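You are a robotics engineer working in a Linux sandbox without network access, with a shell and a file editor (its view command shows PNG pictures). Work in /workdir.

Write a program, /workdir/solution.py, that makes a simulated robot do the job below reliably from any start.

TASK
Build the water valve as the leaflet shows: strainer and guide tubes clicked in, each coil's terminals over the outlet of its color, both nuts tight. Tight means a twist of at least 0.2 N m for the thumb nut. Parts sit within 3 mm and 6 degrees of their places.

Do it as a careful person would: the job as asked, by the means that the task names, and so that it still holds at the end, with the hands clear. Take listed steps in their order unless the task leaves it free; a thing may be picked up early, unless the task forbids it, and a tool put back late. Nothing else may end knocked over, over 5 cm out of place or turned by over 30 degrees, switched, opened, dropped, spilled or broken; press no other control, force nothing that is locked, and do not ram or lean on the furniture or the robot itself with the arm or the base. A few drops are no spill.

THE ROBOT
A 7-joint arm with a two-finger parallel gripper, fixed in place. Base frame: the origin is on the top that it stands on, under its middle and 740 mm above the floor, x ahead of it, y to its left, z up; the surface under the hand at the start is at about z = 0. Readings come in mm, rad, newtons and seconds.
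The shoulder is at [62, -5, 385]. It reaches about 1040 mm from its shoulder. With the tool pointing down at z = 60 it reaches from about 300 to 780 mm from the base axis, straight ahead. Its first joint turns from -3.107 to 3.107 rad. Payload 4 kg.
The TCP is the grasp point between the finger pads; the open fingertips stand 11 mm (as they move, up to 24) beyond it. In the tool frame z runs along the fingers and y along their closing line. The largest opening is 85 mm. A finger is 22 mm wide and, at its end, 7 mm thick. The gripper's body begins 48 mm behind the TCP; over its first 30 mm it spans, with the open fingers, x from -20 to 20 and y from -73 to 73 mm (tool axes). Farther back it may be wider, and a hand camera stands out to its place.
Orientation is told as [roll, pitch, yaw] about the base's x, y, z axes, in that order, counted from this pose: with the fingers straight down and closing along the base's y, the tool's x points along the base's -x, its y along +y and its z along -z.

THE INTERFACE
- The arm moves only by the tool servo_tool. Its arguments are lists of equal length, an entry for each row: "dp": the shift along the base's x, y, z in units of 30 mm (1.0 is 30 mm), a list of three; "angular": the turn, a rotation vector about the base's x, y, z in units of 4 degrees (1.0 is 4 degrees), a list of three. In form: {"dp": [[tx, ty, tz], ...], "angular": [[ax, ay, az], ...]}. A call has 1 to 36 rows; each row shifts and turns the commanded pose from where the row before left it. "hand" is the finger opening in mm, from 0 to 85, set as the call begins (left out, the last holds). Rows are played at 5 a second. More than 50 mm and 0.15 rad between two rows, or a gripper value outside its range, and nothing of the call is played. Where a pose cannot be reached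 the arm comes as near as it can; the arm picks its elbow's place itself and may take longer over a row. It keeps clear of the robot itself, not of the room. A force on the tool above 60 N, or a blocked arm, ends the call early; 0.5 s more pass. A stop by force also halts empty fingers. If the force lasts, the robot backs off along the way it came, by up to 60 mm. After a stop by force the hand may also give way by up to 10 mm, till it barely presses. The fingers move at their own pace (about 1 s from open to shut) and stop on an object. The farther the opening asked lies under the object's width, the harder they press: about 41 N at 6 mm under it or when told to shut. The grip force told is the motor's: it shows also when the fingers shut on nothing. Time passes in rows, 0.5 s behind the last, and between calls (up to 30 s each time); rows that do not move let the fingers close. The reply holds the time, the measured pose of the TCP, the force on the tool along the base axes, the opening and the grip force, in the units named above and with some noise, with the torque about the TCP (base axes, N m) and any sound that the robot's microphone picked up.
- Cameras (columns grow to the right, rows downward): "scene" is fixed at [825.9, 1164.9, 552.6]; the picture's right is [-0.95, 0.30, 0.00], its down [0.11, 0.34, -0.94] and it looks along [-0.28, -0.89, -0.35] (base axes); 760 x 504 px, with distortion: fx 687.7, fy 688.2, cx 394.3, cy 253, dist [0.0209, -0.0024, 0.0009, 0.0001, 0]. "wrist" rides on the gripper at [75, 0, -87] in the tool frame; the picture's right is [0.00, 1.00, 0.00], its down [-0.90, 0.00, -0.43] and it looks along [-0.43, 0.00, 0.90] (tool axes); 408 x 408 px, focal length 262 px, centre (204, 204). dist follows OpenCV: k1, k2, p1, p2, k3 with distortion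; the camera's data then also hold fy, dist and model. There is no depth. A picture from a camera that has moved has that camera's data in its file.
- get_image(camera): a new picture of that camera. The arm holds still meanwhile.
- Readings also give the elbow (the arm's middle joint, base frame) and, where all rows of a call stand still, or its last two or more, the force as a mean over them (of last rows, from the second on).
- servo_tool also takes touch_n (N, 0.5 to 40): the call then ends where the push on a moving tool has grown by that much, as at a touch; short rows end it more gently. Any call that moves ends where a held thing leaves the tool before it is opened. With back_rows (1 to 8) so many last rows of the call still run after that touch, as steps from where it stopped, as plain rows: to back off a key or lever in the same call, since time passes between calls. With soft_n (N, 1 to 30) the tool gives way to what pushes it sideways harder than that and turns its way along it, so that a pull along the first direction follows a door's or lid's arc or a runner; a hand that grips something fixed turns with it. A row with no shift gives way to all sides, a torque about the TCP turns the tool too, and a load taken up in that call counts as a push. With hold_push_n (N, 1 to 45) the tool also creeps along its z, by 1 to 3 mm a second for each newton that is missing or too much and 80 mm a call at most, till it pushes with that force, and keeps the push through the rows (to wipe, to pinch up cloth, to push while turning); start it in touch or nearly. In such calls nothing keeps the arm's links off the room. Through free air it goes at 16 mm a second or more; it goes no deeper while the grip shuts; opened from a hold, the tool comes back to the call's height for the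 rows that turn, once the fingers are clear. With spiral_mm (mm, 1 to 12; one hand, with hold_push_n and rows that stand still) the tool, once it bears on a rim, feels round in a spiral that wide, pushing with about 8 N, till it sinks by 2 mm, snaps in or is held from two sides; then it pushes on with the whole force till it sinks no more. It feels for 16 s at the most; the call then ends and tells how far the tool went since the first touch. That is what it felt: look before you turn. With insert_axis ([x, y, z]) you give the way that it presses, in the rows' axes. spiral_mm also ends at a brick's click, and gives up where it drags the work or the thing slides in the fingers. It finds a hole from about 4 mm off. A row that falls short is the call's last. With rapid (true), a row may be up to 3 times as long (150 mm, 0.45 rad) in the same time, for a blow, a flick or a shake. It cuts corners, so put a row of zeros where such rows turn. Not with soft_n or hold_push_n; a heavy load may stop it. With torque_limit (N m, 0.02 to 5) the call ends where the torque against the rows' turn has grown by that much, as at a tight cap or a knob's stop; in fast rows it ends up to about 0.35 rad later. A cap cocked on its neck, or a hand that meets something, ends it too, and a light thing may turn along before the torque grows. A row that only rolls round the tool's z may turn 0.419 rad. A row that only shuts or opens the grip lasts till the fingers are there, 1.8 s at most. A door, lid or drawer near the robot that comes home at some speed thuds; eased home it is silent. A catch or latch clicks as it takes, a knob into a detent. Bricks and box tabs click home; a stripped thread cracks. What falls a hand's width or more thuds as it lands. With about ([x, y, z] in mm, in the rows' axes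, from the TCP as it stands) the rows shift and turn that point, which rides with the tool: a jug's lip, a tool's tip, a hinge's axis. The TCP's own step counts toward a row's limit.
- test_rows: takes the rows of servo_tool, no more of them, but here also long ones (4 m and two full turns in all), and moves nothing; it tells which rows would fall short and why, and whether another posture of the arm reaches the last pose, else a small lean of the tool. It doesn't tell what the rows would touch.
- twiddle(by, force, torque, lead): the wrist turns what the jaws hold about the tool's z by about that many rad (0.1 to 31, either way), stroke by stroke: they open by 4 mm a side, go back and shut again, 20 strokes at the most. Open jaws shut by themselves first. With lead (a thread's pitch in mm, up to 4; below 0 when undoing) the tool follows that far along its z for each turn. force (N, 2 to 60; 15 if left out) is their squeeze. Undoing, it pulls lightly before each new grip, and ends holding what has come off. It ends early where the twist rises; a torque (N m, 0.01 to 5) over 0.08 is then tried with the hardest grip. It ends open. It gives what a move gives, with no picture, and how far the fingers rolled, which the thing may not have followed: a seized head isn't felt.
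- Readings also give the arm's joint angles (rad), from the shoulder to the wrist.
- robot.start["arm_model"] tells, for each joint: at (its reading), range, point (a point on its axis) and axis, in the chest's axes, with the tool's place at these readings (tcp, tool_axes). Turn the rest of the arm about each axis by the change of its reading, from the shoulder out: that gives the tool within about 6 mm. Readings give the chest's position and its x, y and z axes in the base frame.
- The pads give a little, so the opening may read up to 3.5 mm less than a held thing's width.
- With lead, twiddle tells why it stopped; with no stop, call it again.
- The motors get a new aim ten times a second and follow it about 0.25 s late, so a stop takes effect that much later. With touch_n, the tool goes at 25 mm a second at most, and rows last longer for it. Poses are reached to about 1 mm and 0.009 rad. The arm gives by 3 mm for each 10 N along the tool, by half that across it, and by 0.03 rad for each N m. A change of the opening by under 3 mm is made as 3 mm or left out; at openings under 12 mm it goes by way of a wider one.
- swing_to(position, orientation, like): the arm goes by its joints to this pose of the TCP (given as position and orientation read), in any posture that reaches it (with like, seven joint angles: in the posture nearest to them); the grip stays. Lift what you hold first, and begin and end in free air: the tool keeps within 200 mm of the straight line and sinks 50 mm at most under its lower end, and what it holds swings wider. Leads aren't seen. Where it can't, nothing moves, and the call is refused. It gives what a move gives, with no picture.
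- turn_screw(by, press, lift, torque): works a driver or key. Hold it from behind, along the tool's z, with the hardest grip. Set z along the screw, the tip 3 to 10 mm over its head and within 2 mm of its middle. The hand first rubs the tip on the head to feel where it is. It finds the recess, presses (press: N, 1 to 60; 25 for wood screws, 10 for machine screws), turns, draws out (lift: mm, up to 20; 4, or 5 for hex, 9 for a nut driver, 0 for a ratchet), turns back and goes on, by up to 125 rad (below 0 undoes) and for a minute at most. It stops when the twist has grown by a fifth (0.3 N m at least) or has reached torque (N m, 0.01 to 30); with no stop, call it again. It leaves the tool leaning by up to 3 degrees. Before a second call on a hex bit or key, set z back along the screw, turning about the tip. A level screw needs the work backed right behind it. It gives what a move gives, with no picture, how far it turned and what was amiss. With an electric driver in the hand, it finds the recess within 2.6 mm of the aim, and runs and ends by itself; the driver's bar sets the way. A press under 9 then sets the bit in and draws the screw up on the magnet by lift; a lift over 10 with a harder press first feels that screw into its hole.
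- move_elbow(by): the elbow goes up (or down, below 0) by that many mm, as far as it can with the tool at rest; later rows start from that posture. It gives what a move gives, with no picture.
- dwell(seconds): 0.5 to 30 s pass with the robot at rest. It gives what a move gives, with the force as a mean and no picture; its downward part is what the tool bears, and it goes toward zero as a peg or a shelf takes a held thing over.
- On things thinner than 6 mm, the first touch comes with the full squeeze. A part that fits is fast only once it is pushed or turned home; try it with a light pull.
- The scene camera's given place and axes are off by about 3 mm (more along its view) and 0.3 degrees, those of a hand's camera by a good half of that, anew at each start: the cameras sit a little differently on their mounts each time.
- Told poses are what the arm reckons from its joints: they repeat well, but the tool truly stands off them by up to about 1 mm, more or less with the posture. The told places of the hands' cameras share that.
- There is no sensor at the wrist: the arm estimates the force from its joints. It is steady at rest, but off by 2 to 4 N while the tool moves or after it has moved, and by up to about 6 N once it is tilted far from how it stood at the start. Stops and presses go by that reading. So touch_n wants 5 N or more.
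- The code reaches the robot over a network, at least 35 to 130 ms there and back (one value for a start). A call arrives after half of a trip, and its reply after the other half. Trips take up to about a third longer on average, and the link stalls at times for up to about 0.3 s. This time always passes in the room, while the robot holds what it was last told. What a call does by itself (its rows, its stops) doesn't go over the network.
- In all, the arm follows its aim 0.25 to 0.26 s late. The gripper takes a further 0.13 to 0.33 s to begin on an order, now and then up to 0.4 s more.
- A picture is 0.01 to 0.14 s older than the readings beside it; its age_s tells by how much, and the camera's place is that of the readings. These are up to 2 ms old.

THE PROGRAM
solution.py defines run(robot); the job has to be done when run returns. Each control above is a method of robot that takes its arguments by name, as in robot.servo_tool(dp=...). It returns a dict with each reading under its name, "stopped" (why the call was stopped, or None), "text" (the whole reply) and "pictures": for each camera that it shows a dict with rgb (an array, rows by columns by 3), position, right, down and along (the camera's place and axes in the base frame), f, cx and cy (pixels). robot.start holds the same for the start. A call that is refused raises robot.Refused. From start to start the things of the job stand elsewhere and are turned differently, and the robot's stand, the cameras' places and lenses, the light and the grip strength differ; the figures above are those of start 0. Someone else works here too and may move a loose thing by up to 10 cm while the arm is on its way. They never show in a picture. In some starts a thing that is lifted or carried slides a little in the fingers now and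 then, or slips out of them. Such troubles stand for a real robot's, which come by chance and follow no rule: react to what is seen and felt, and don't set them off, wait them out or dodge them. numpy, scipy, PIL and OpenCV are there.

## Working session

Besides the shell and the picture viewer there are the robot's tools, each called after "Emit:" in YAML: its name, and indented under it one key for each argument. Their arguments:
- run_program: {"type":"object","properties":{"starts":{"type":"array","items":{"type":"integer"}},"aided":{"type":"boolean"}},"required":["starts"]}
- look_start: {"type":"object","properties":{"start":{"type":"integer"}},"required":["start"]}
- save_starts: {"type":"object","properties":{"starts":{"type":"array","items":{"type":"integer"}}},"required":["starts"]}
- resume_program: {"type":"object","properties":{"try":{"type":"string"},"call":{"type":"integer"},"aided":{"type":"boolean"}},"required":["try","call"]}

Start 0 reads:
time: 0.0
position: [463.5, 284.3, 344.5]
orientation: [0.002, -0.002, -0.002]
ft_force: [0.0, 0.0, 0.0]
moment: [0.0, 0.0, 0.0]
width: 85.1
finger_force: 0.0
joint angles: [0.4, 0.513, -0.344, 1.41, 0.176, 1.246, 2.382]
elbow: [250.7, 74.1, 752.2]
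chest position: [0.0, -0.1, 384.7]
chest axes: [[1.0, 0.0, 0.0], [0.0, 1.0, 0.0], [0.0, 0.0, 1.0]]
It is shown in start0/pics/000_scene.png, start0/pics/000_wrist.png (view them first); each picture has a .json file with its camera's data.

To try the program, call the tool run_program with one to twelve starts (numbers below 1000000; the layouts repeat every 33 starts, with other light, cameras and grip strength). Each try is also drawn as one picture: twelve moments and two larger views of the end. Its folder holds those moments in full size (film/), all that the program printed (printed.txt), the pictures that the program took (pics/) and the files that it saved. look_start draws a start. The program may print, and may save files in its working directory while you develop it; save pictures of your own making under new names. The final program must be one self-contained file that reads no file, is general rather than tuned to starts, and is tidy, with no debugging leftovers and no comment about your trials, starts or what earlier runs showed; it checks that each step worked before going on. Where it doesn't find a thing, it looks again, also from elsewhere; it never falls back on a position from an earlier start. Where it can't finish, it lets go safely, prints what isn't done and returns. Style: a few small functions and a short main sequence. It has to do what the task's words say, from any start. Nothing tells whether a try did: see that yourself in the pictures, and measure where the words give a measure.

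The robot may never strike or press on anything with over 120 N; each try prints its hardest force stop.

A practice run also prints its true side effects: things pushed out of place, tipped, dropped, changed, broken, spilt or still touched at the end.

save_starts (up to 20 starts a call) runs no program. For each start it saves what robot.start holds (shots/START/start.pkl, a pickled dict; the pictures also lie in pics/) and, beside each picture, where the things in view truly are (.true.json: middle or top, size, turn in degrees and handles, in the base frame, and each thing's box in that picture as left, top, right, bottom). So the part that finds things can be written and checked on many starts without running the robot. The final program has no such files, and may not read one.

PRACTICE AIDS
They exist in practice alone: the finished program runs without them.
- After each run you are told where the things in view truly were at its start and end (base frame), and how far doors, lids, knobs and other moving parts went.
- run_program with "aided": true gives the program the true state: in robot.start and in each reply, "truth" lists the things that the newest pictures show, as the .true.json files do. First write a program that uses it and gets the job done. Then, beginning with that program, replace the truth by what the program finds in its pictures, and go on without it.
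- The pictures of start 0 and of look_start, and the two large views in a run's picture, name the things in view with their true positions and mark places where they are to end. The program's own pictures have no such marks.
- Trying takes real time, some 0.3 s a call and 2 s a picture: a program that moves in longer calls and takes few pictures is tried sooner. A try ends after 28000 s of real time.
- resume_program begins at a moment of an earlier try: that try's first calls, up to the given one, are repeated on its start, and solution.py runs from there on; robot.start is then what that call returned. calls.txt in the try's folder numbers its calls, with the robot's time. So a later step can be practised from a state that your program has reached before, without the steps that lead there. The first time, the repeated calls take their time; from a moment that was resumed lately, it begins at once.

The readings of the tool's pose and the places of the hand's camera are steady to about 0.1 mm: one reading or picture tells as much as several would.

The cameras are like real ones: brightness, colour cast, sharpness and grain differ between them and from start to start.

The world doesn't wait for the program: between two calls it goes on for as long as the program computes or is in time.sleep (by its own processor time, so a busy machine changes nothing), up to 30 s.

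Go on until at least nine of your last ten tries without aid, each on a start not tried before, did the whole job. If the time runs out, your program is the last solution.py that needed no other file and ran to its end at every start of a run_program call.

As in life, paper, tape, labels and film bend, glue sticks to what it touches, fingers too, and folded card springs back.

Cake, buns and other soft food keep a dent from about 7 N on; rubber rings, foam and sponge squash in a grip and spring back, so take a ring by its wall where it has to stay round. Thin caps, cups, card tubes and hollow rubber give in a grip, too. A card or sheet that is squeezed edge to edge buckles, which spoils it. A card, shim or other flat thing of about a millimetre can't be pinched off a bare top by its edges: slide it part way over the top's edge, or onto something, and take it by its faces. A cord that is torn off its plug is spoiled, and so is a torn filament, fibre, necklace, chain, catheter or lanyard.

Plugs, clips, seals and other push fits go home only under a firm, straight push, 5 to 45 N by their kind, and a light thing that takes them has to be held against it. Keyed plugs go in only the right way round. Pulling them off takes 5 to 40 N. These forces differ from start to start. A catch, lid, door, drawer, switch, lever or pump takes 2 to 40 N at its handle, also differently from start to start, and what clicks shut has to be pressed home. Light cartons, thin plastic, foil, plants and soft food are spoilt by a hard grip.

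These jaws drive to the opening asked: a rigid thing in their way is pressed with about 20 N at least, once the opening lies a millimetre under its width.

```bash
cd /workdir && ls -laR . | head -50 && cat start0/pics/*.json; nproc; free -g; python3 -c "import cv2, numpy, scipy, sys; print(cv2.__version__, numpy.__version__, scipy.__version__, sys.version)"
```

```text
.:
total 16
drwxr-xr-x  4 agent agent 4096 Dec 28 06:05 .
drwxr-xr-x 22 root  root  4096 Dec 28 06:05 ..
drwxr-xr-x  2 agent agent 4096 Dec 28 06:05 pics
drwxr-xr-x  3 agent agent 4096 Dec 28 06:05 start0

./pics:
total 8
drwxr-xr-x 2 agent agent 4096 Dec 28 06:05 .
drwxr-xr-x 4 agent agent 4096 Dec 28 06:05 ..

./start0:
total 12
drwxr-xr-x 3 agent agent 4096 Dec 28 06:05 .
drwxr-xr-x 4 agent agent 4096 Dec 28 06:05 ..
drwxr-xr-x 2 agent agent 4096 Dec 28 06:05 pics

./start0/pics:
total 772
drwxr-xr-x 2 agent agent   4096 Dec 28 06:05 .
drwxr-xr-x 3 agent agent   4096 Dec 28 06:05 ..
-rw-r--r-- 1 agent agent    272 Jan  1  1970 000_scene.json
-rw-r--r-- 1 agent agent 508403 Jan  1  1970 000_scene.png
-rw-r--r-- 1 agent agent    194 Jan  1  1970 000_wrist.json
-rw-r--r-- 1 agent agent 258490 Jan  1  1970 000_wrist.png
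{"position": [825.9, 1164.9, 552.6], "right": [-0.9537, 0.3009, 0.0], "down": [0.1059, 0.3356, -0.936], "along": [-0.2816, -0.8926, -0.352], "f": 687.7, "cx": 394.3, "cy": 253.0, "fy": 688.2, "dist": [0.0209, -0.0024, 0.0009, 0.0001, 0], "model": "radial", "age_s": 0.052}{"position": [387.5, 284.5, 431.7], "right": [-0.0002, 1.0, -0.0004], "down": [0.9023, 0.0004, 0.4313], "along": [0.4313, -0.0003, -0.9023], "f": 262.1, "cx": 204.0, "cy": 204.0, "age_s": 0.026}2
               total        used        free      shared  buff/cache   available
Mem:               3           0           3           0           0           3
Swap:              0           0           0
4.12.0 2.3.5 1.16.1 3.13.15 (main, Aug  5 2026, 12:25:43) [GCC 15.3.0]
```

View /workdir/start0/pics/000_scene.png

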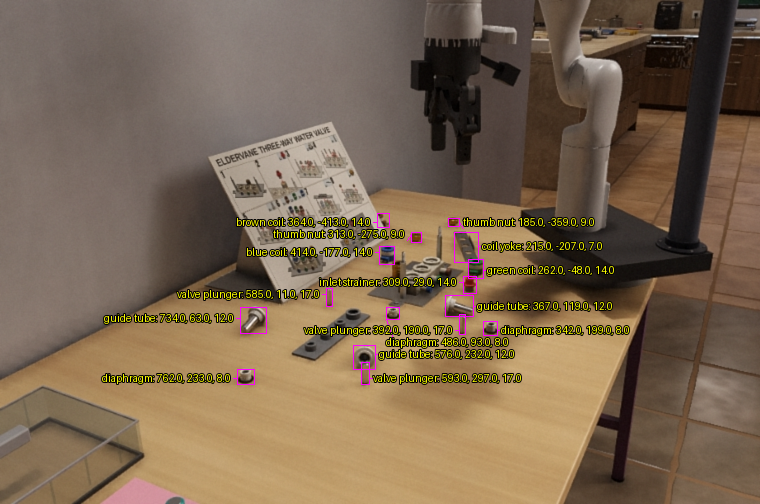

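View /workdir/start0/pics/000_wrist.png

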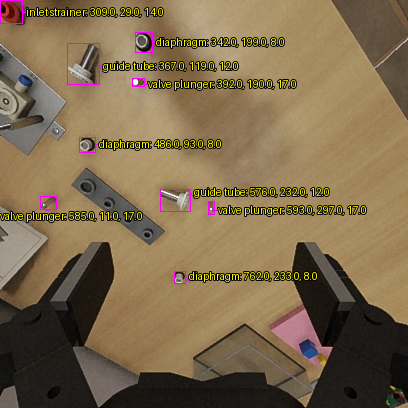

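Emit:
save_starts:
  starts: [0,1,2,3,4,5,6,7,8,9,10,11,12,13,14,15,16,17,18,19]

```text
shots/0: start.pkl, pics/000_scene.true.json, pics/000_wrist.true.json
shots/1: start.pkl, pics/000_scene.true.json, pics/000_wrist.true.json
shots/2: start.pkl, pics/000_scene.true.json, pics/000_wrist.true.json
shots/3: start.pkl, pics/000_scene.true.json, pics/000_wrist.true.json
shots/4: start.pkl, pics/000_scene.true.json, pics/000_wrist.true.json
shots/5: start.pkl, pics/000_scene.true.json, pics/000_wrist.true.json
shots/6: start.pkl, pics/000_scene.true.json, pics/000_wrist.true.json
shots/7: start.pkl, pics/000_scene.true.json, pics/000_wrist.true.json
shots/8: start.pkl, pics/000_scene.true.json, pics/000_wrist.true.json
shots/9: start.pkl, pics/000_scene.true.json, pics/000_wrist.true.json
shots/10: start.pkl, pics/000_scene.true.json, pics/000_wrist.true.json
shots/11: start.pkl, pics/000_scene.true.json, pics/000_wrist.true.json
shots/12: start.pkl, pics/000_scene.true.json, pics/000_wrist.true.json
shots/13: start.pkl, pics/000_scene.true.json, pics/000_wrist.true.json
shots/14: start.pkl, pics/000_scene.true.json, pics/000_wrist.true.json
shots/15: start.pkl, pics/000_scene.true.json, pics/000_wrist.true.json
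shots/16: start.pkl, pics/000_scene.true.json, pics/000_wrist.true.json
shots/17: start.pkl, pics/000_scene.true.json, pics/000_wrist.true.json
shots/18: start.pkl, pics/000_scene.true.json, pics/000_wrist.true.json
shots/19: start.pkl, pics/000_scene.true.json, pics/000_wrist.true.json
```

Emit:
look_start:
  start: 1

```text
time: 0.0
position: [531.0, -117.8, 306.6]
orientation: [0.0, -0.002, 0.0]
ft_force: [0.0, 0.0, 0.0]
moment: [0.0, 0.0, 0.0]
width: 85.2
finger_force: 0.1
joint angles: [0.278, 0.604, 0.864, 1.545, -0.48, 1.213, -2.473]
elbow: [295.9, 58.9, 728.1]
chest position: [0.0, 0.1, 384.8]
chest axes: [[1.0, 0.0004, 0.0], [-0.0004, 1.0, 0.0], [0.0, 0.0, 1.0]]
pictures: runs/002_start1/pics/000_scene.png, runs/002_start1/pics/000_wrist.png
```

```bash
cd /workdir && ls -R shots/0 && cat shots/0/pics/000_scene.true.json && python3 -c "
import pickle
d=pickle.load(open('shots/0/start.pkl','rb'))
for k,v in d.items():
    if k=='pictures':
        for c,p in v.items():
            print(c,{a:(b.shape if a=='rgb' else b) for a,b in p.items()})
    else: print(k,repr(v))
"
```

```text
shots/0:
pics
start.pkl

shots/0/pics:
000_scene.json
000_scene.png
000_scene.true.json
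000_wrist.json
000_wrist.png
000_wrist.true.json
{"time_s": 0.0, "things": [{"name": "diaphragm", "centre": [486.0, 93.0, 8.0], "size": [24.0, 24.0, 15.0], "yaw": -96.0, "tilt": 0, "foot_top_z": [0.0, 15.0], "box": [386, 307, 399, 319]}, {"name": "valve plunger", "centre": [392.0, 190.0, 17.0], "size": [10.0, 10.0, 34.0], "yaw": -34.0, "tilt": 0, "foot_top_z": [0.0, 34.0], "box": [459, 314, 465, 334]}, {"name": "blue coil", "centre": [414.0, -177.0, 14.0], "size": [30.0, 37.0, 28.0], "yaw": 140.0, "tilt": 0, "foot_top_z": [0.0, 28.0], "box": [379, 246, 394, 264]}, {"name": "diaphragm", "centre": [762.0, 233.0, 8.0], "size": [24.0, 24.0, 15.0], "yaw": 114.0, "tilt": 0, "foot_top_z": [0.0, 15.0], "box": [237, 369, 254, 384]}, {"name": "valve plunger", "centre": [585.0, 11.0, 17.0], "size": [10.0, 10.0, 34.0], "yaw": -168.0, "tilt": 0, "foot_top_z": [0.0, 34.0], "box": [326, 288, 332, 306]}, {"name": "green coil", "centre": [262.0, -48.0, 14.0], "size": [30.0, 37.0, 28.0], "yaw": 143.0, "tilt": 0, "foot_top_z": [0.0, 28.0], "box": [468, 259, 483, 278]}, {"name": "diaphragm", "centre": [342.0, 199.0, 8.0], "size": [24.0, 24.0, 15.0], "yaw": 69.0, "tilt": 0, "foot_top_z": [0.0, 15.0], "box": [483, 321, 497, 335]}, {"name": "valve plunger", "centre": [593.0, 297.0, 17.0], "size": [10.0, 10.0, 34.0], "yaw": 1.0, "tilt": 0, "foot_top_z": [0.0, 34.0], "box": [361, 362, 369, 384]}, {"name": "brown coil", "centre": [364.0, -413.0, 14.0], "size": [30.0, 37.0, 28.0], "yaw": -120.0, "tilt": 0, "foot_top_z": [0.0, 28.0], "box": [377, 213, 389, 227]}, {"name": "coil yoke", "centre": [215.0, -207.0, 7.0], "size": [196.0, 30.0, 14.0], "yaw": 75.0, "tilt": 0, "foot_top_z": [0.0, 14.0], "box": [454, 232, 478, 262]}, {"name": "guide tube", "centre": [367.0, 119.0, 12.0], "size": [35.0, 33.0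, 50.0], "yaw": -122.0, "tilt": 103, "foot_top_z": [-9.0, 34.0], "box": [445, 295, 473, 316]}, {"name": "guide tube", "centre": [734.0, 63.0, 12.0], "size": [35.0, 33.0, 50.0], "yaw": 141.0, "tilt": 103, "foot_top_z": [-9.0, 34.0], "box": [240, 307, 266, 333]}, {"name": "guide tube", "centre": [576.0, 232.0, 12.0], "size": [35.0, 33.0, 50.0], "yaw": -17.0, "tilt": 103, "foot_top_z": [-9.0, 34.0], "box": [353, 345, 375, 369]}, {"name": "thumb nut", "centre": [313.0, -275.0, 9.0], "size": [25.0, 24.0, 17.0], "yaw": -61.0, "tilt": 0, "foot_top_z": [0.0, 17.0], "box": [411, 232, 421, 242]}, {"name": "thumb nut", "centre": [185.0, -359.0, 9.0], "size": [25.0, 24.0, 17.0], "yaw": 85.0, "tilt": 0, "foot_top_z": [0.0, 17.0], "box": [448, 218, 459, 226]}, {"name": "inlet strainer", "centre": [309.0, 29.0, 14.0], "size": [26.0, 25.0, 28.0], "yaw": -166.0, "tilt": 0, "foot_top_z": [0.0, 28.0], "box": [463, 276, 476, 293]}]}stopped None
text 'time: 0.0\nposition: [463.5, 284.3, 344.5]\norientation: [0.002, -0.002, -0.002]\nft_force: [0.0, 0.0, 0.0]\nmoment: [0.0, 0.0, 0.0]\nwidth: 85.1\nfinger_force: 0.0\njoint angles: [0.4, 0.513, -0.344, 1.41, 0.176, 1.246, 2.382]\nelbow: [250.7, 74.1, 752.2]\nchest position: [0.0, -0.1, 384.7]\nchest axes: [[1.0, 0.0, 0.0], [0.0, 1.0, 0.0], [0.0, 0.0, 1.0]]'
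time 0.0
position [463.5, 284.3, 344.5]
orientation [0.002, -0.002, -0.002]
ft_force [0.0, 0.0, 0.0]
moment [0.0, 0.0, 0.0]
width 85.1
finger_force 0.0
joint angles [0.4, 0.513, -0.344, 1.41, 0.176, 1.246, 2.382]
elbow [250.7, 74.1, 752.2]
chest position [0.0, -0.1, 384.7]
chest axes [[1.0, 0.0, 0.0], [0.0, 1.0, 0.0], [0.0, 0.0, 1.0]]
scene {'position': array([ 825.9, 1164.9,  552.6]), 'right': array([-0.9537,  0.3009,  0.    ]), 'down': array([ 0.1059,  0.3356, -0.936 ]), 'along': array([-0.2816, -0.8926, -0.352 ]), 'f': 687.7, 'cx': 394.3, 'cy': 253.0, 'fy': 688.2, 'dist': array([ 0.0209, -0.0024,  0.0009,  0.0001,  0.    ]), 'model': 'radial', 'age_s': 0.052, 'rgb': (504, 760, 3)}
wrist {'position': array([387.5, 284.5, 431.7]), 'right': array([-2.e-04,  1.e+00, -4.e-04]), 'down': array([9.023e-01, 4.000e-04, 4.313e-01]), 'along': array([ 4.313e-01, -3.000e-04, -9.023e-01]), 'f': 262.1, 'cx': 204.0, 'cy': 204.0, 'age_s': 0.026, 'rgb': (408, 408, 3)}
arm_model {'at': [0.39898, 0.5133, -0.34453, 1.40988, 0.17645, 1.24669, 2.38203], 'range': [[-3.05433, 3.05433], [-2.19911, 2.19911], [-3.05433, 3.05433], [0.03491, 2.53073], [-3.05433, 3.05433], [-2.04204, 2.04204], [-3.05433, 3.05433]], 'point': [[60.0, 0.0, -128.3], [62.1, -5.0, 0.0], [159.8, 29.3, 183.3], [250.9, 74.2, 367.6], [390.4, 215.0, 302.7], [463.3, 284.2, 269.2], [463.4, 284.4, 101.7]], 'axis': [[0.0, 0.0, 1.0], [-0.3885, 0.9215, 0.0], [-0.4525, -0.1908, -0.8711], [-0.6367, 0.7531, 0.1658], [-0.6888, -0.6521, 0.3166], [-0.6877, 0.726, -0.0006], [-0.0018, -0.0009, 1.0]], 'slides': [False, False, False, False, False, False, False], 'tcp': [463.7, 284.6, -40.3], 'tool_axes': [[-1.0, 0.0013, -0.0018], [0.0013, 1.0, 0.0009], [0.0018, 0.0009, -1.0]]}
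```

View /workdir/runs/002_start1/pics/000_scene.png

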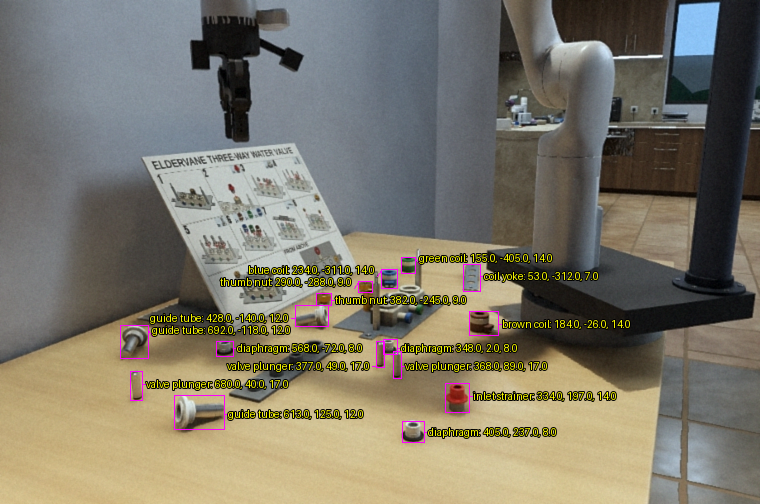

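View /workdir/runs/002_start1/pics/000_wrist.png

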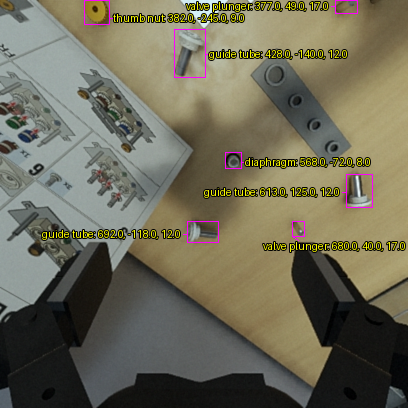

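```bash
cd /workdir && mkdir -p tmp && cat > tools_montage.py <<'E'
import sys, cv2, numpy as np
def montage(files,out,cols=2,scale=1.0):
    ims=[cv2.imread(f) for f in files]
    ims=[cv2.resize(i,None,fx=scale,fy=scale,interpolation=cv2.INTER_CUBIC if scale>1 else cv2.INTER_AREA) for i in ims]
    h=max(i.shape[0] for i in ims); w=max(i.shape[1] for i in ims)
    rows=(len(ims)+cols-1)//cols
    M=np.zeros((rows*h,cols*w,3),np.uint8)
    for k,i in enumerate(ims):
        M[k//cols*h:k//cols*h+i.shape[0],k%cols*w:k%cols*w+i.shape[1]]=i
        cv2.putText(M,'/'.join(files[k].split('/')[-3:]).replace('pics/','')[-34:],(k%cols*w+3,k//cols*h+12),0,0.4,(0,255,255),1)
    cv2.imwrite(out,M)
if __name__=='__main__':
    montage(sys.argv[4:],sys.argv[1],int(sys.argv[2]),float(sys.argv[3]))
E
python3 tools_montage.py tmp/m1.png 2 1 shots/{2,3,4,5,6,7}/pics/000_scene.png
python3 tools_montage.py tmp/m2.png 4 1 shots/{0,1,2,3,4,5,6,7,8,9,10,11}/pics/000_wrist.png
```

```text
(no output)
```

View /workdir/tmp/m1.png

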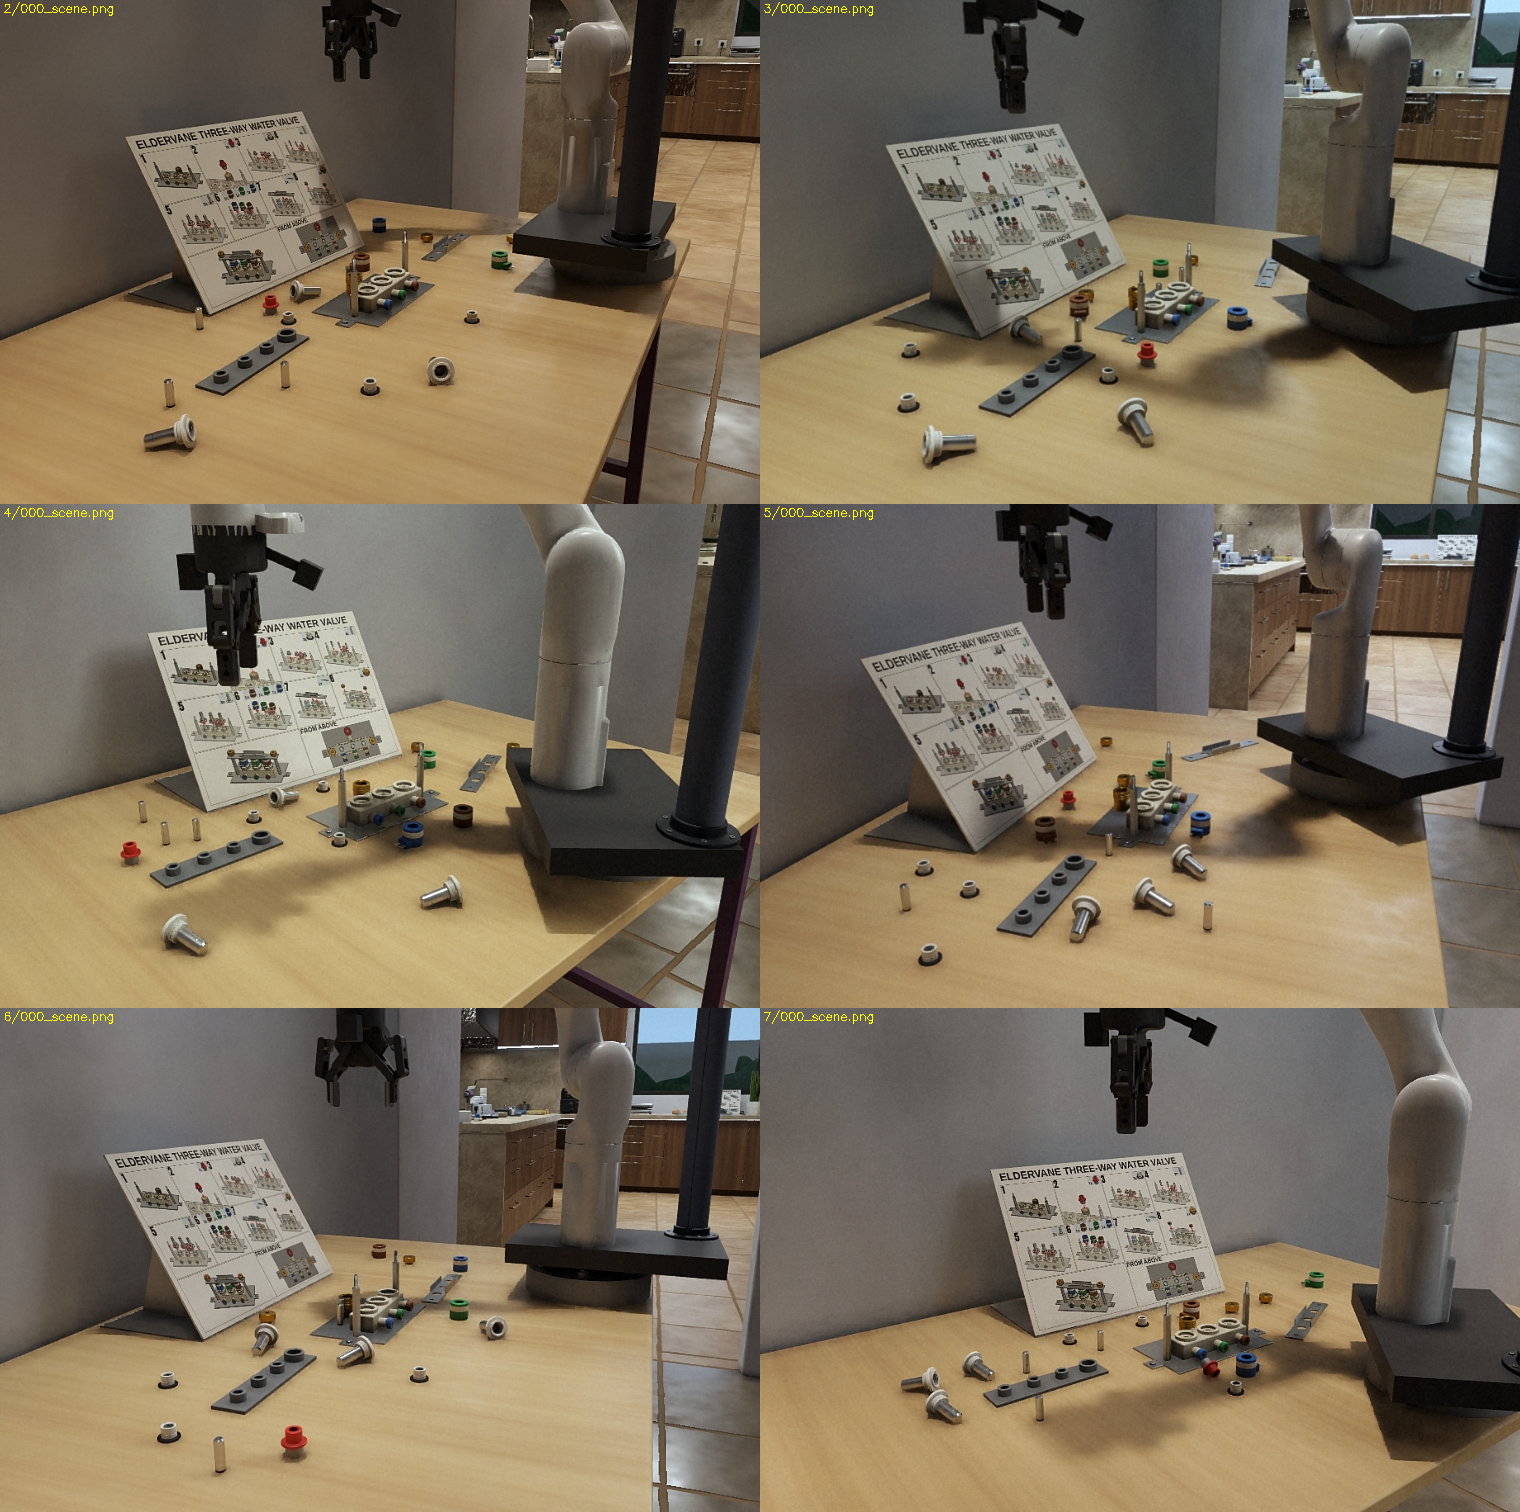

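View /workdir/tmp/m2.png

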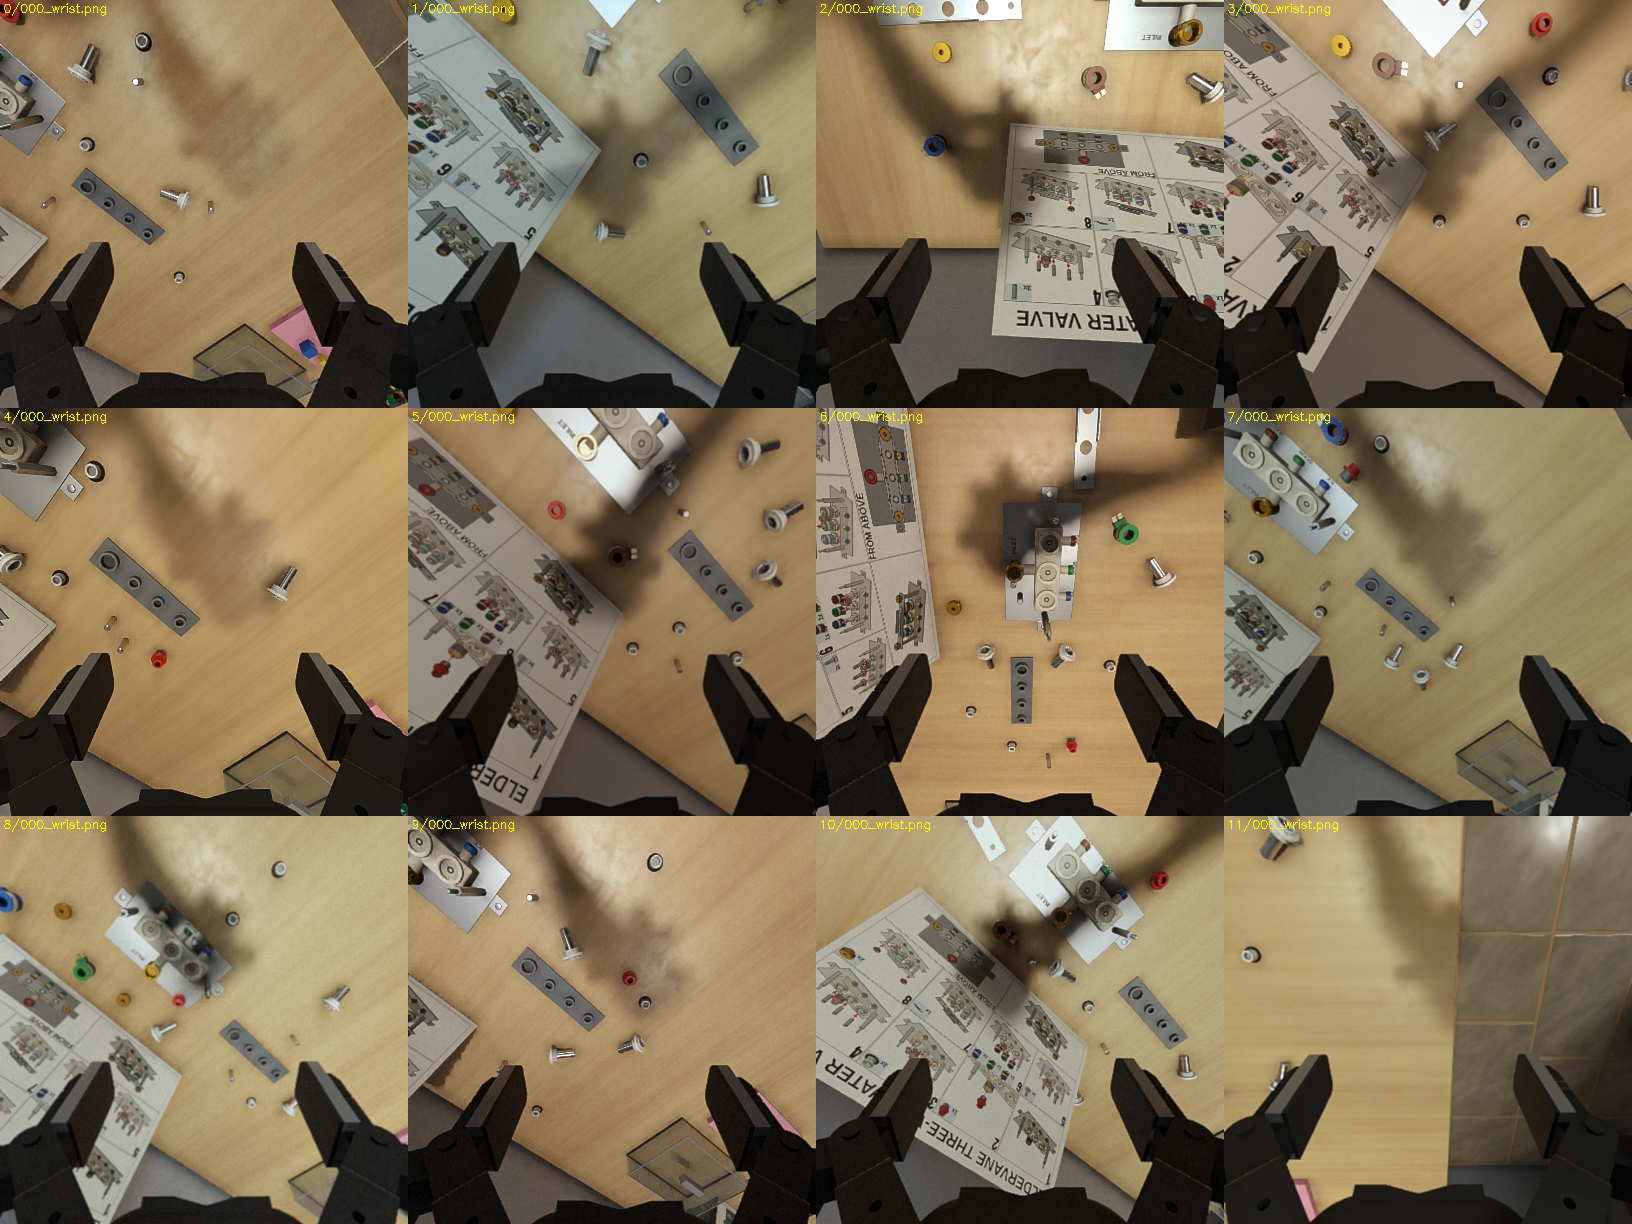

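Emit:
save_starts:
  starts: [20,21,22,23,24,25,26,27,28,29,30,31,32]

```text
shots/20: start.pkl, pics/000_scene.true.json, pics/000_wrist.true.json
shots/21: start.pkl, pics/000_scene.true.json, pics/000_wrist.true.json
shots/22: start.pkl, pics/000_scene.true.json, pics/000_wrist.true.json
shots/23: start.pkl, pics/000_scene.true.json, pics/000_wrist.true.json
shots/24: start.pkl, pics/000_scene.true.json, pics/000_wrist.true.json
shots/25: start.pkl, pics/000_scene.true.json, pics/000_wrist.true.json
shots/26: start.pkl, pics/000_scene.true.json, pics/000_wrist.true.json
shots/27: start.pkl, pics/000_scene.true.json, pics/000_wrist.true.json
shots/28: start.pkl, pics/000_scene.true.json, pics/000_wrist.true.json
shots/29: start.pkl, pics/000_scene.true.json, pics/000_wrist.true.json
shots/30: start.pkl, pics/000_scene.true.json, pics/000_wrist.true.json
shots/31: start.pkl, pics/000_scene.true.json, pics/000_wrist.true.json
shots/32: start.pkl, pics/000_scene.true.json, pics/000_wrist.true.json
```

```bash
cd /workdir && cat > tmp/tab.py <<'E'
import json,pickle,collections,numpy as np
for s in range(33):
    d=pickle.load(open(f'shots/{s}/start.pkl','rb'))
    T=json.load(open(f'shots/{s}/pics/000_scene.true.json'))['things']
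    W=json.load(open(f'shots/{s}/pics/000_wrist.true.json'))['things']
    A={(t['name'],tuple(t['centre'])):t for t in T+W}
    odd=[(t['name'],t['centre'],t['tilt']) for t in A.values() if (t['tilt']!=0 and t['name']!='guide tube') or (t['name']=='guide tube' and t['tilt']!=103) or (t['tilt']==0 and t['foot_top_z'][0]!=0)]
    r=[np.hypot(*t['centre'][:2]) for t in A.values()]
    print(s,len(T),len(A),d['position'],np.round(d['orientation'],2),d['pictures']['scene']['position'],d['pictures']['scene']['f'],d['pictures']['wrist']['f'],'r %.0f %.0f'%(min(r),max(r)),odd)
names=collections.Counter()
for s in range(33):
    for c in ('scene','wrist'):
        for t in json.load(open(f'shots/{s}/pics/000_{c}.true.json'))['things']:
            names[(t['name'],tuple(t['size']),tuple(t.keys()))]+=1
for k,v in names.items(): print(k,v)
E
python3 tmp/tab.py
```

```text
0 16 16 [463.5, 284.3, 344.5] [ 0. -0. -0.] [ 825.9 1164.9  552.6] 687.7 262.1 r 266 797 []
1 16 16 [531.0, -117.8, 306.6] [ 0. -0.  0.] [633.  798.6 343.7] 626.1 262.1 r 186 702 []
2 16 16 [473.6, 133.0, 342.5] [0. 0. 0.] [-210.3 1254.2  420.1] 678.1 262.1 r 207 866 []
3 16 16 [536.6, -87.1, 328.5] [ 0. -0.  0.] [636.3 814.8 378.9] 659.1 262.1 r 228 693 [('valve plunger', [311.0, -151.0, 20.0], 0)]
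4 16 16 [468.2, 145.3, 287.1] [ 0.  0. -0.] [290.8 906.  454.8] 687.7 262.1 r 204 683 []
5 16 16 [542.1, -36.8, 331.0] [0. 0. 0.] [800.9 824.9 426.6] 645.7 262.1 r 284 784 []
6 16 16 [253.2, -337.2, 341.9] [0. 0. 0.] [1257.4   86.6  346.7] 684.3 262.1 r 263 815 [('valve plunger', [347.0, -339.0, 20.0], 0), ('valve plunger', [320.0, -350.0, 20.0], 0)]
7 16 16 [434.5, 151.1, 379.9] [0. 0. 0.] [297.1 969.2 448.3] 687.7 262.1 r 283 756 [('inlet strainer', [340.0, 33.0, 12.0], 110)]
8 16 16 [450.7, 92.0, 386.2] [0. 0. 0.] [669.3 963.4 572.7] 668.5 262.1 r 298 858 [('valve plunger', [443.0, 77.0, 20.0], 0), ('inlet strainer', [551.0, 46.0, 17.0], 0)]
9 16 16 [456.8, 294.7, 356.2] [0. 0. 0.] [ 847.9 1187.4  686.3] 687.7 262.1 r 180 819 [('valve plunger', [290.0, -24.0, 20.0], 0)]
10 16 16 [467.7, -61.2, 381.9] [-0. -0.  0.] [ 429.  1007.3  421.7] 684.9 262.1 r 205 791 []
11 16 16 [539.6, 68.5, 298.7] [ 0. -0. -0.] [1542.   244.5  504.9] 687.7 262.1 r 277 888 []
12 15 15 [62.1, 455.7, 356.6] [0. 0. 0.] [-302.2  991.2  408. ] 645.4 262.1 r 200 787 [('valve plunger', [282.0, 326.0, 20.0], 0)]
13 16 16 [324.3, 264.3, 373.4] [0. 0. 0.] [753.5 933.  438.6] 628.7 262.1 r 331 880 [('inlet strainer', [371.0, -1.0, 17.0], 0)]
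14 16 16 [299.5, -318.7, 283.8] [ 0.  0. -0.] [1329.   373.8  607.8] 687.7 262.1 r 258 783 []
15 16 16 [332.7, 317.2, 384.9] [0. 0. 0.] [822.2 900.4 469.3] 620.0 262.1 r 315 861 [('valve plunger', [703.0, 156.0, 5.0], 90)]
16 16 16 [312.0, 337.5, 370.3] [0. 0. 0.] [479.6 965.6 369.9] 687.7 262.1 r 283 707 [('valve plunger', [618.0, 251.0, 22.0], 0)]
17 16 16 [496.8, -220.7, 384.6] [0. 0. 0.] [-616.2  -14.3  381.9] 642.9 262.1 r 234 805 [('valve plunger', [207.0, -329.0, 20.0], 0), ('guide tube', [353.0, -355.0, 14.0], 98), ('inlet strainer', [634.0, -348.0, 12.0], 110)]
18 16 16 [461.2, 287.6, 345.8] [-0. -0.  0.] [ 580.7 1019.9  495.5] 601.4 262.1 r 228 854 []
19 16 16 [527.9, 84.1, 302.5] [0. 0. 0.] [  728.1 -1028.2   410.3] 661.0 262.1 r 354 903 [('valve plunger', [353.0, -32.0, 5.0], 90)]
20 16 16 [451.6, 87.9, 388.5] [ 0. -0.  0.] [482.9 977.8 480.9] 687.7 262.1 r 313 806 [('inlet strainer', [446.0, -25.0, 17.0], 0)]
21 16 16 [462.4, 242.8, 378.1] [-0.   -0.    0.01] [565.9 807.1 362.1] 602.5 262.1 r 197 634 [('inlet strainer', [432.0, 44.0, 12.0], 110)]
22 16 16 [543.1, 22.0, 335.2] [ 0. -0.  0.] [913.5 868.4 396.5] 604.3 262.1 r 197 856 []
23 16 16 [473.6, -266.7, 364.7] [-0.  0.  0.] [987.7 261.  370.5] 680.8 262.1 r 242 661 [('guide tube', [280.0, -232.0, 14.0], 98)]
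24 16 16 [358.1, 294.8, 358.3] [0. 0. 0.] [ 661.6 -964.   441.5] 687.7 262.1 r 179 840 []
25 16 16 [329.4, 309.9, 282.6] [0. 0. 0.] [839.9 856.7 352.5] 609.9 262.1 r 225 765 [('guide tube', [437.0, 31.0, 14.0], 97)]
26 16 16 [320.7, 427.3, 333.2] [0. 0. 0.] [ 846.9 1295.7  571.4] 687.7 262.1 r 225 780 [('valve plunger', [413.0, 67.0, 20.0], 0)]
27 16 16 [497.5, 144.2, 321.1] [0. 0. 0.] [  909.  -1245.3   482.5] 687.7 262.1 r 200 858 [('inlet strainer', [432.0, 49.0, 17.0], 0)]
28 16 16 [479.0, -257.4, 348.3] [-0.  0.  0.] [  725.  -1033.9   519.1] 664.8 262.1 r 160 960 [('valve plunger', [585.0, -119.0, 20.0], 0)]
29 16 16 [467.9, -208.1, 346.1] [0. 0. 0.] [877.8 879.3 410. ] 620.7 262.1 r 201 857 [('valve plunger', [512.0, 60.0, 20.0], 0)]
30 16 16 [502.6, -161.5, 349.7] [0. 0. 0.] [ 744.5 1150.9  592.7] 627.8 262.1 r 338 966 [('valve plunger', [589.0, 226.0, 20.0], 0)]
31 16 16 [539.1, -70.0, 303.0] [ 0. -0.  0.] [ 785.3 1175.8  604.8] 687.7 262.1 r 242 799 []
32 16 16 [166.7, 428.7, 304.3] [0. 0. 0.] [-171.1 1143.3  547.9] 687.7 262.1 r 373 851 [('valve plunger', [294.0, 347.0, 20.0], 0)]
('diaphragm', (24.0, 24.0, 15.0), ('name', 'centre', 'size', 'yaw', 'tilt', 'foot_top_z', 'box')) 171
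('valve plunger', (10.0, 10.0, 34.0), ('name', 'centre', 'size', 'yaw', 'tilt', 'foot_top_z', 'box')) 167
('blue coil', (30.0, 37.0, 28.0), ('name', 'centre', 'size', 'yaw', 'tilt', 'foot_top_z', 'box')) 44
('green coil', (30.0, 37.0, 28.0), ('name', 'centre', 'size', 'yaw', 'tilt', 'foot_top_z', 'box')) 40
('brown coil', (30.0, 37.0, 28.0), ('name', 'centre', 'size', 'yaw', 'tilt', 'foot_top_z', 'box')) 49
('coil yoke', (196.0, 30.0, 14.0), ('name', 'centre', 'size', 'yaw', 'tilt', 'foot_top_z', 'box')) 45
('guide tube', (35.0, 33.0, 50.0), ('name', 'centre', 'size', 'yaw', 'tilt', 'foot_top_z', 'box')) 173
('thumb nut', (25.0, 24.0, 17.0), ('name', 'centre', 'size', 'yaw', 'tilt', 'foot_top_z', 'box')) 93
('inlet strainer', (26.0, 25.0, 28.0), ('name', 'centre', 'size', 'yaw', 'tilt', 'foot_top_z', 'box')) 61
('blue coil', (30.0, 37.0, 28.0), ('name', 'centre', 'size', 'yaw', 'tilt', 'foot_top_z')) 20
('green coil', (30.0, 37.0, 28.0), ('name', 'centre', 'size', 'yaw', 'tilt', 'foot_top_z')) 22
('brown coil', (30.0, 37.0, 28.0), ('name', 'centre', 'size', 'yaw', 'tilt', 'foot_top_z')) 17
('coil yoke', (196.0, 30.0, 14.0), ('name', 'centre', 'size', 'yaw', 'tilt', 'foot_top_z')) 21
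('guide tube', (35.0, 33.0, 50.0), ('name', 'centre', 'size', 'yaw', 'tilt', 'foot_top_z')) 25
('thumb nut', (25.0, 24.0, 17.0), ('name', 'centre', 'size', 'yaw', 'tilt', 'foot_top_z')) 37
('diaphragm', (24.0, 24.0, 15.0), ('name', 'centre', 'size', 'yaw', 'tilt', 'foot_top_z')) 27
('valve plunger', (10.0, 10.0, 34.0), ('name', 'centre', 'size', 'yaw', 'tilt', 'foot_top_z')) 31
('inlet strainer', (26.0, 25.0, 28.0), ('name', 'centre', 'size', 'yaw', 'tilt', 'foot_top_z')) 5
('leaflet', (420.0, 193.0, 265.0), ('name', 'centre', 'size', 'yaw', 'tilt', 'foot_top_z', 'box')) 2
('plunger holder', (180.0, 45.0, 16.0), ('name', 'centre', 'size', 'yaw', 'tilt', 'foot_top_z', 'box')) 4
```

```bash
cd /workdir && cat > tmp/tab2.py <<'E'
import json,pickle,collections,numpy as np
for s in range(33):
    for c in ('scene','wrist'):
        for t in json.load(open(f'shots/{s}/pics/000_{c}.true.json'))['things']:
            if t['name'] in('leaflet','plunger holder'): print(s,c,t)
for s in (0,12):
  print(json.load(open(f'shots/{s}/pics/000_wrist.true.json')))
E
python3 tmp/tab2.py; python3 tools_montage.py tmp/m1.png 2 1 shots/{12,17,19,24,28,30}/pics/000_scene.png; pip list 2>/dev/null | head -50; which gcc g++ cc clang
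```

```text
14 scene {'name': 'leaflet', 'centre': [247.0, -523.0, 133.0], 'size': [420.0, 193.0, 265.0], 'yaw': -177.0, 'tilt': 0, 'foot_top_z': [0.0, 265.0], 'box': [242, 140, 426, 324]}
14 wrist {'name': 'leaflet', 'centre': [247.0, -523.0, 133.0], 'size': [420.0, 193.0, 265.0], 'yaw': -177.0, 'tilt': 0, 'foot_top_z': [0.0, 265.0], 'box': [0, 0, 144, 330]}
21 scene {'name': 'plunger holder', 'centre': [542.0, 78.0, 8.0], 'size': [180.0, 45.0, 16.0], 'yaw': -137.0, 'tilt': 0, 'foot_top_z': [0.0, 16.0], 'box': [191, 333, 316, 402]}
21 wrist {'name': 'plunger holder', 'centre': [542.0, 78.0, 8.0], 'size': [180.0, 45.0, 16.0], 'yaw': -137.0, 'tilt': 0, 'foot_top_z': [0.0, 16.0], 'box': [67, 127, 159, 211]}
32 scene {'name': 'plunger holder', 'centre': [285.0, 570.0, 8.0], 'size': [180.0, 45.0, 16.0], 'yaw': -90.0, 'tilt': 0, 'foot_top_z': [0.0, 16.0], 'box': [263, 302, 373, 387]}
32 wrist {'name': 'plunger holder', 'centre': [285.0, 570.0, 8.0], 'size': [180.0, 45.0, 16.0], 'yaw': -90.0, 'tilt': 0, 'foot_top_z': [0.0, 16.0], 'box': [234, 196, 347, 221]}
{'time_s': 0.0, 'things': [{'name': 'diaphragm', 'centre': [486.0, 93.0, 8.0], 'size': [24.0, 24.0, 15.0], 'yaw': -96.0, 'tilt': 0, 'foot_top_z': [0.0, 15.0], 'box': [79, 137, 95, 152]}, {'name': 'valve plunger', 'centre': [392.0, 190.0, 17.0], 'size': [10.0, 10.0, 34.0], 'yaw': -34.0, 'tilt': 0, 'foot_top_z': [0.0, 34.0], 'box': [132, 78, 144, 86]}, {'name': 'blue coil', 'centre': [414.0, -177.0, 14.0], 'size': [30.0, 37.0, 28.0], 'yaw': 140.0, 'tilt': 0, 'foot_top_z': [0.0, 28.0]}, {'name': 'diaphragm', 'centre': [762.0, 233.0, 8.0], 'size': [24.0, 24.0, 15.0], 'yaw': 114.0, 'tilt': 0, 'foot_top_z': [0.0, 15.0], 'box': [174, 271, 185, 283]}, {'name': 'valve plunger', 'centre': [585.0, 11.0, 17.0], 'size': [10.0, 10.0, 34.0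], 'yaw': -168.0, 'tilt': 0, 'foot_top_z': [0.0, 34.0], 'box': [40, 196, 56, 209]}, {'name': 'green coil', 'centre': [262.0, -48.0, 14.0], 'size': [30.0, 37.0, 28.0], 'yaw': 143.0, 'tilt': 0, 'foot_top_z': [0.0, 28.0]}, {'name': 'diaphragm', 'centre': [342.0, 199.0, 8.0], 'size': [24.0, 24.0, 15.0], 'yaw': 69.0, 'tilt': 0, 'foot_top_z': [0.0, 15.0], 'box': [135, 32, 152, 52]}, {'name': 'valve plunger', 'centre': [593.0, 297.0, 17.0], 'size': [10.0, 10.0, 34.0], 'yaw': 1.0, 'tilt': 0, 'foot_top_z': [0.0, 34.0], 'box': [208, 201, 214, 214]}, {'name': 'brown coil', 'centre': [364.0, -413.0, 14.0], 'size': [30.0, 37.0, 28.0], 'yaw': -120.0, 'tilt': 0, 'foot_top_z': [0.0, 28.0]}, {'name': 'coil yoke', 'centre': [215.0, -207.0, 7.0], 'size': [196.0, 30.0, 14.0], 'yaw': 75.0, 'tilt': 0, 'foot_top_z': [0.0, 14.0]}, {'name': 'guide tube', 'centre': [367.0, 119.0, 12.0], 'size': [35.0, 33.0, 50.0], 'yaw': -122.0, 'tilt': 103, 'foot_top_z': [-9.0, 34.0], 'box': [67, 43, 99, 84]}, {'name': 'guide tube', 'centre': [734.0, 63.0, 12.0], 'size': [35.0, 33.0, 50.0], 'yaw': 141.0, 'tilt': 103, 'foot_top_z': [-9.0, 34.0]}, {'name': 'guide tube', 'centre': [576.0, 232.0, 12.0], 'size': [35.0, 33.0, 50.0], 'yaw': -17.0, 'tilt': 103, 'foot_top_z': [-9.0, 34.0], 'box': [160, 189, 190, 211]}, {'name': 'thumb nut', 'centre': [313.0, -275.0, 9.0], 'size': [25.0, 24.0, 17.0], 'yaw': -61.0, 'tilt': 0, 'foot_top_z': [0.0, 17.0]}, {'name': 'thumb nut', 'centre': [185.0, -359.0, 9.0], 'size': [25.0, 24.0, 17.0], 'yaw': 85.0, 'tilt': 0, 'foot_top_z': [0.0, 17.0]}, {'name': 'inlet strainer', 'centre': [309.0, 29.0, 14.0], 'size': [26.0, 25.0, 28.0], 'yaw': -166.0, 'tilt': 0, 'foot_top_z': [0.0, 28.0], 'box': [0, 0, 22, 23]}]}
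{'time_s': 0.0, 'things': [{'name': 'diaphragm', 'centre': [190.0, 264.0, 8.0], 'size': [24.0, 24.0, 15.0], 'yaw': 142.0, 'tilt': 0, 'foot_top_z': [0.0, 15.0], 'box': [96, 195, 109, 207]}, {'name': 'valve plunger', 'centre': [151.0, 613.0, 17.0], 'size': [10.0, 10.0, 34.0], 'yaw': 179.0, 'tilt': 0, 'foot_top_z': [0.0, 34.0], 'box': [289, 178, 301, 190]}, {'name': 'blue coil', 'centre': [348.0, 0.0, 14.0], 'size': [30.0, 37.0, 28.0], 'yaw': 162.0, 'tilt': 0, 'foot_top_z': [0.0, 28.0]}, {'name': 'diaphragm', 'centre': [275.0, 414.0, 8.0], 'size': [24.0, 24.0, 15.0], 'yaw': -90.0, 'tilt': 0, 'foot_top_z': [0.0, 15.0], 'box': [178, 234, 190, 246]}, {'name': 'valve plunger', 'centre': [282.0, 326.0, 20.0], 'size': [10.0, 10.0, 34.0], 'yaw': 57.0, 'tilt': 0, 'foot_top_z': [3.0, 37.0], 'box': [134, 241, 143, 254]}, {'name': 'green coil', 'centre': [385.0, 77.0, 14.0], 'size': [30.0, 37.0, 28.0], 'yaw': -18.0, 'tilt': 0, 'foot_top_z': [0.0, 28.0], 'box': [18, 276, 41, 296]}, {'name': 'diaphragm', 'centre': [218.0, 674.0, 8.0], 'size': [24.0, 24.0, 15.0], 'yaw': 168.0, 'tilt': 0, 'foot_top_z': [0.0, 15.0], 'box': [313, 208, 327, 221]}, {'name': 'valve plunger', 'centre': [498.0, 572.0, 17.0], 'size': [10.0, 10.0, 34.0], 'yaw': -136.0, 'tilt': 0, 'foot_top_z': [0.0, 34.0], 'box': [252, 317, 259, 332]}, {'name': 'brown coil', 'centre': [172.0, 103.0, 14.0], 'size': [30.0, 37.0, 28.0], 'yaw': -69.0, 'tilt': 0, 'foot_top_z': [0.0, 28.0], 'box': [0, 186, 24, 207]}, {'name': 'coil yoke', 'centre': [507.0, -41.0, 7.0], 'size': [196.0, 30.0, 14.0], 'yaw': -36.0, 'tilt': 0, 'foot_top_z': [0.0, 14.0], 'box': [0, 294, 18, 324]}, {'name': 'guide tube', 'centre': [253.0, 590.0, 12.0], 'size': [35.0, 33.0, 50.0], 'yaw': 142.0, 'tilt': 103, 'foot_top_z': [-9.0, 34.0], 'box': [260, 219, 286, 241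]}, {'name': 'guide tube', 'centre': [403.0, 245.0, 12.0], 'size': [35.0, 33.0, 50.0], 'yaw': 40.0, 'tilt': 103, 'foot_top_z': [-9.0, 34.0], 'box': [111, 282, 121, 297]}, {'name': 'guide tube', 'centre': [421.0, 665.0, 12.0], 'size': [35.0, 33.0, 50.0], 'yaw': -126.0, 'tilt': 103, 'foot_top_z': [-9.0, 34.0], 'box': [287, 291, 305, 311]}, {'name': 'thumb nut', 'centre': [277.0, 73.0, 9.0], 'size': [25.0, 24.0, 17.0], 'yaw': -21.0, 'tilt': 0, 'foot_top_z': [0.0, 17.0], 'box': [3, 236, 20, 249]}, {'name': 'inlet strainer', 'centre': [385.0, 356.0, 14.0], 'size': [26.0, 25.0, 28.0], 'yaw': 53.0, 'tilt': 0, 'foot_top_z': [0.0, 28.0], 'box': [153, 279, 165, 293]}]}which: no gcc in (/usr/local/sbin:/usr/local/bin:/usr/sbin:/usr/bin:/sbin:/bin)
which: no g++ in (/usr/local/sbin:/usr/local/bin:/usr/sbin:/usr/bin:/sbin:/bin)
which: no cc in (/usr/local/sbin:/usr/local/bin:/usr/sbin:/usr/bin:/sbin:/bin)
which: no clang in (/usr/local/sbin:/usr/local/bin:/usr/sbin:/usr/bin:/sbin:/bin)
```

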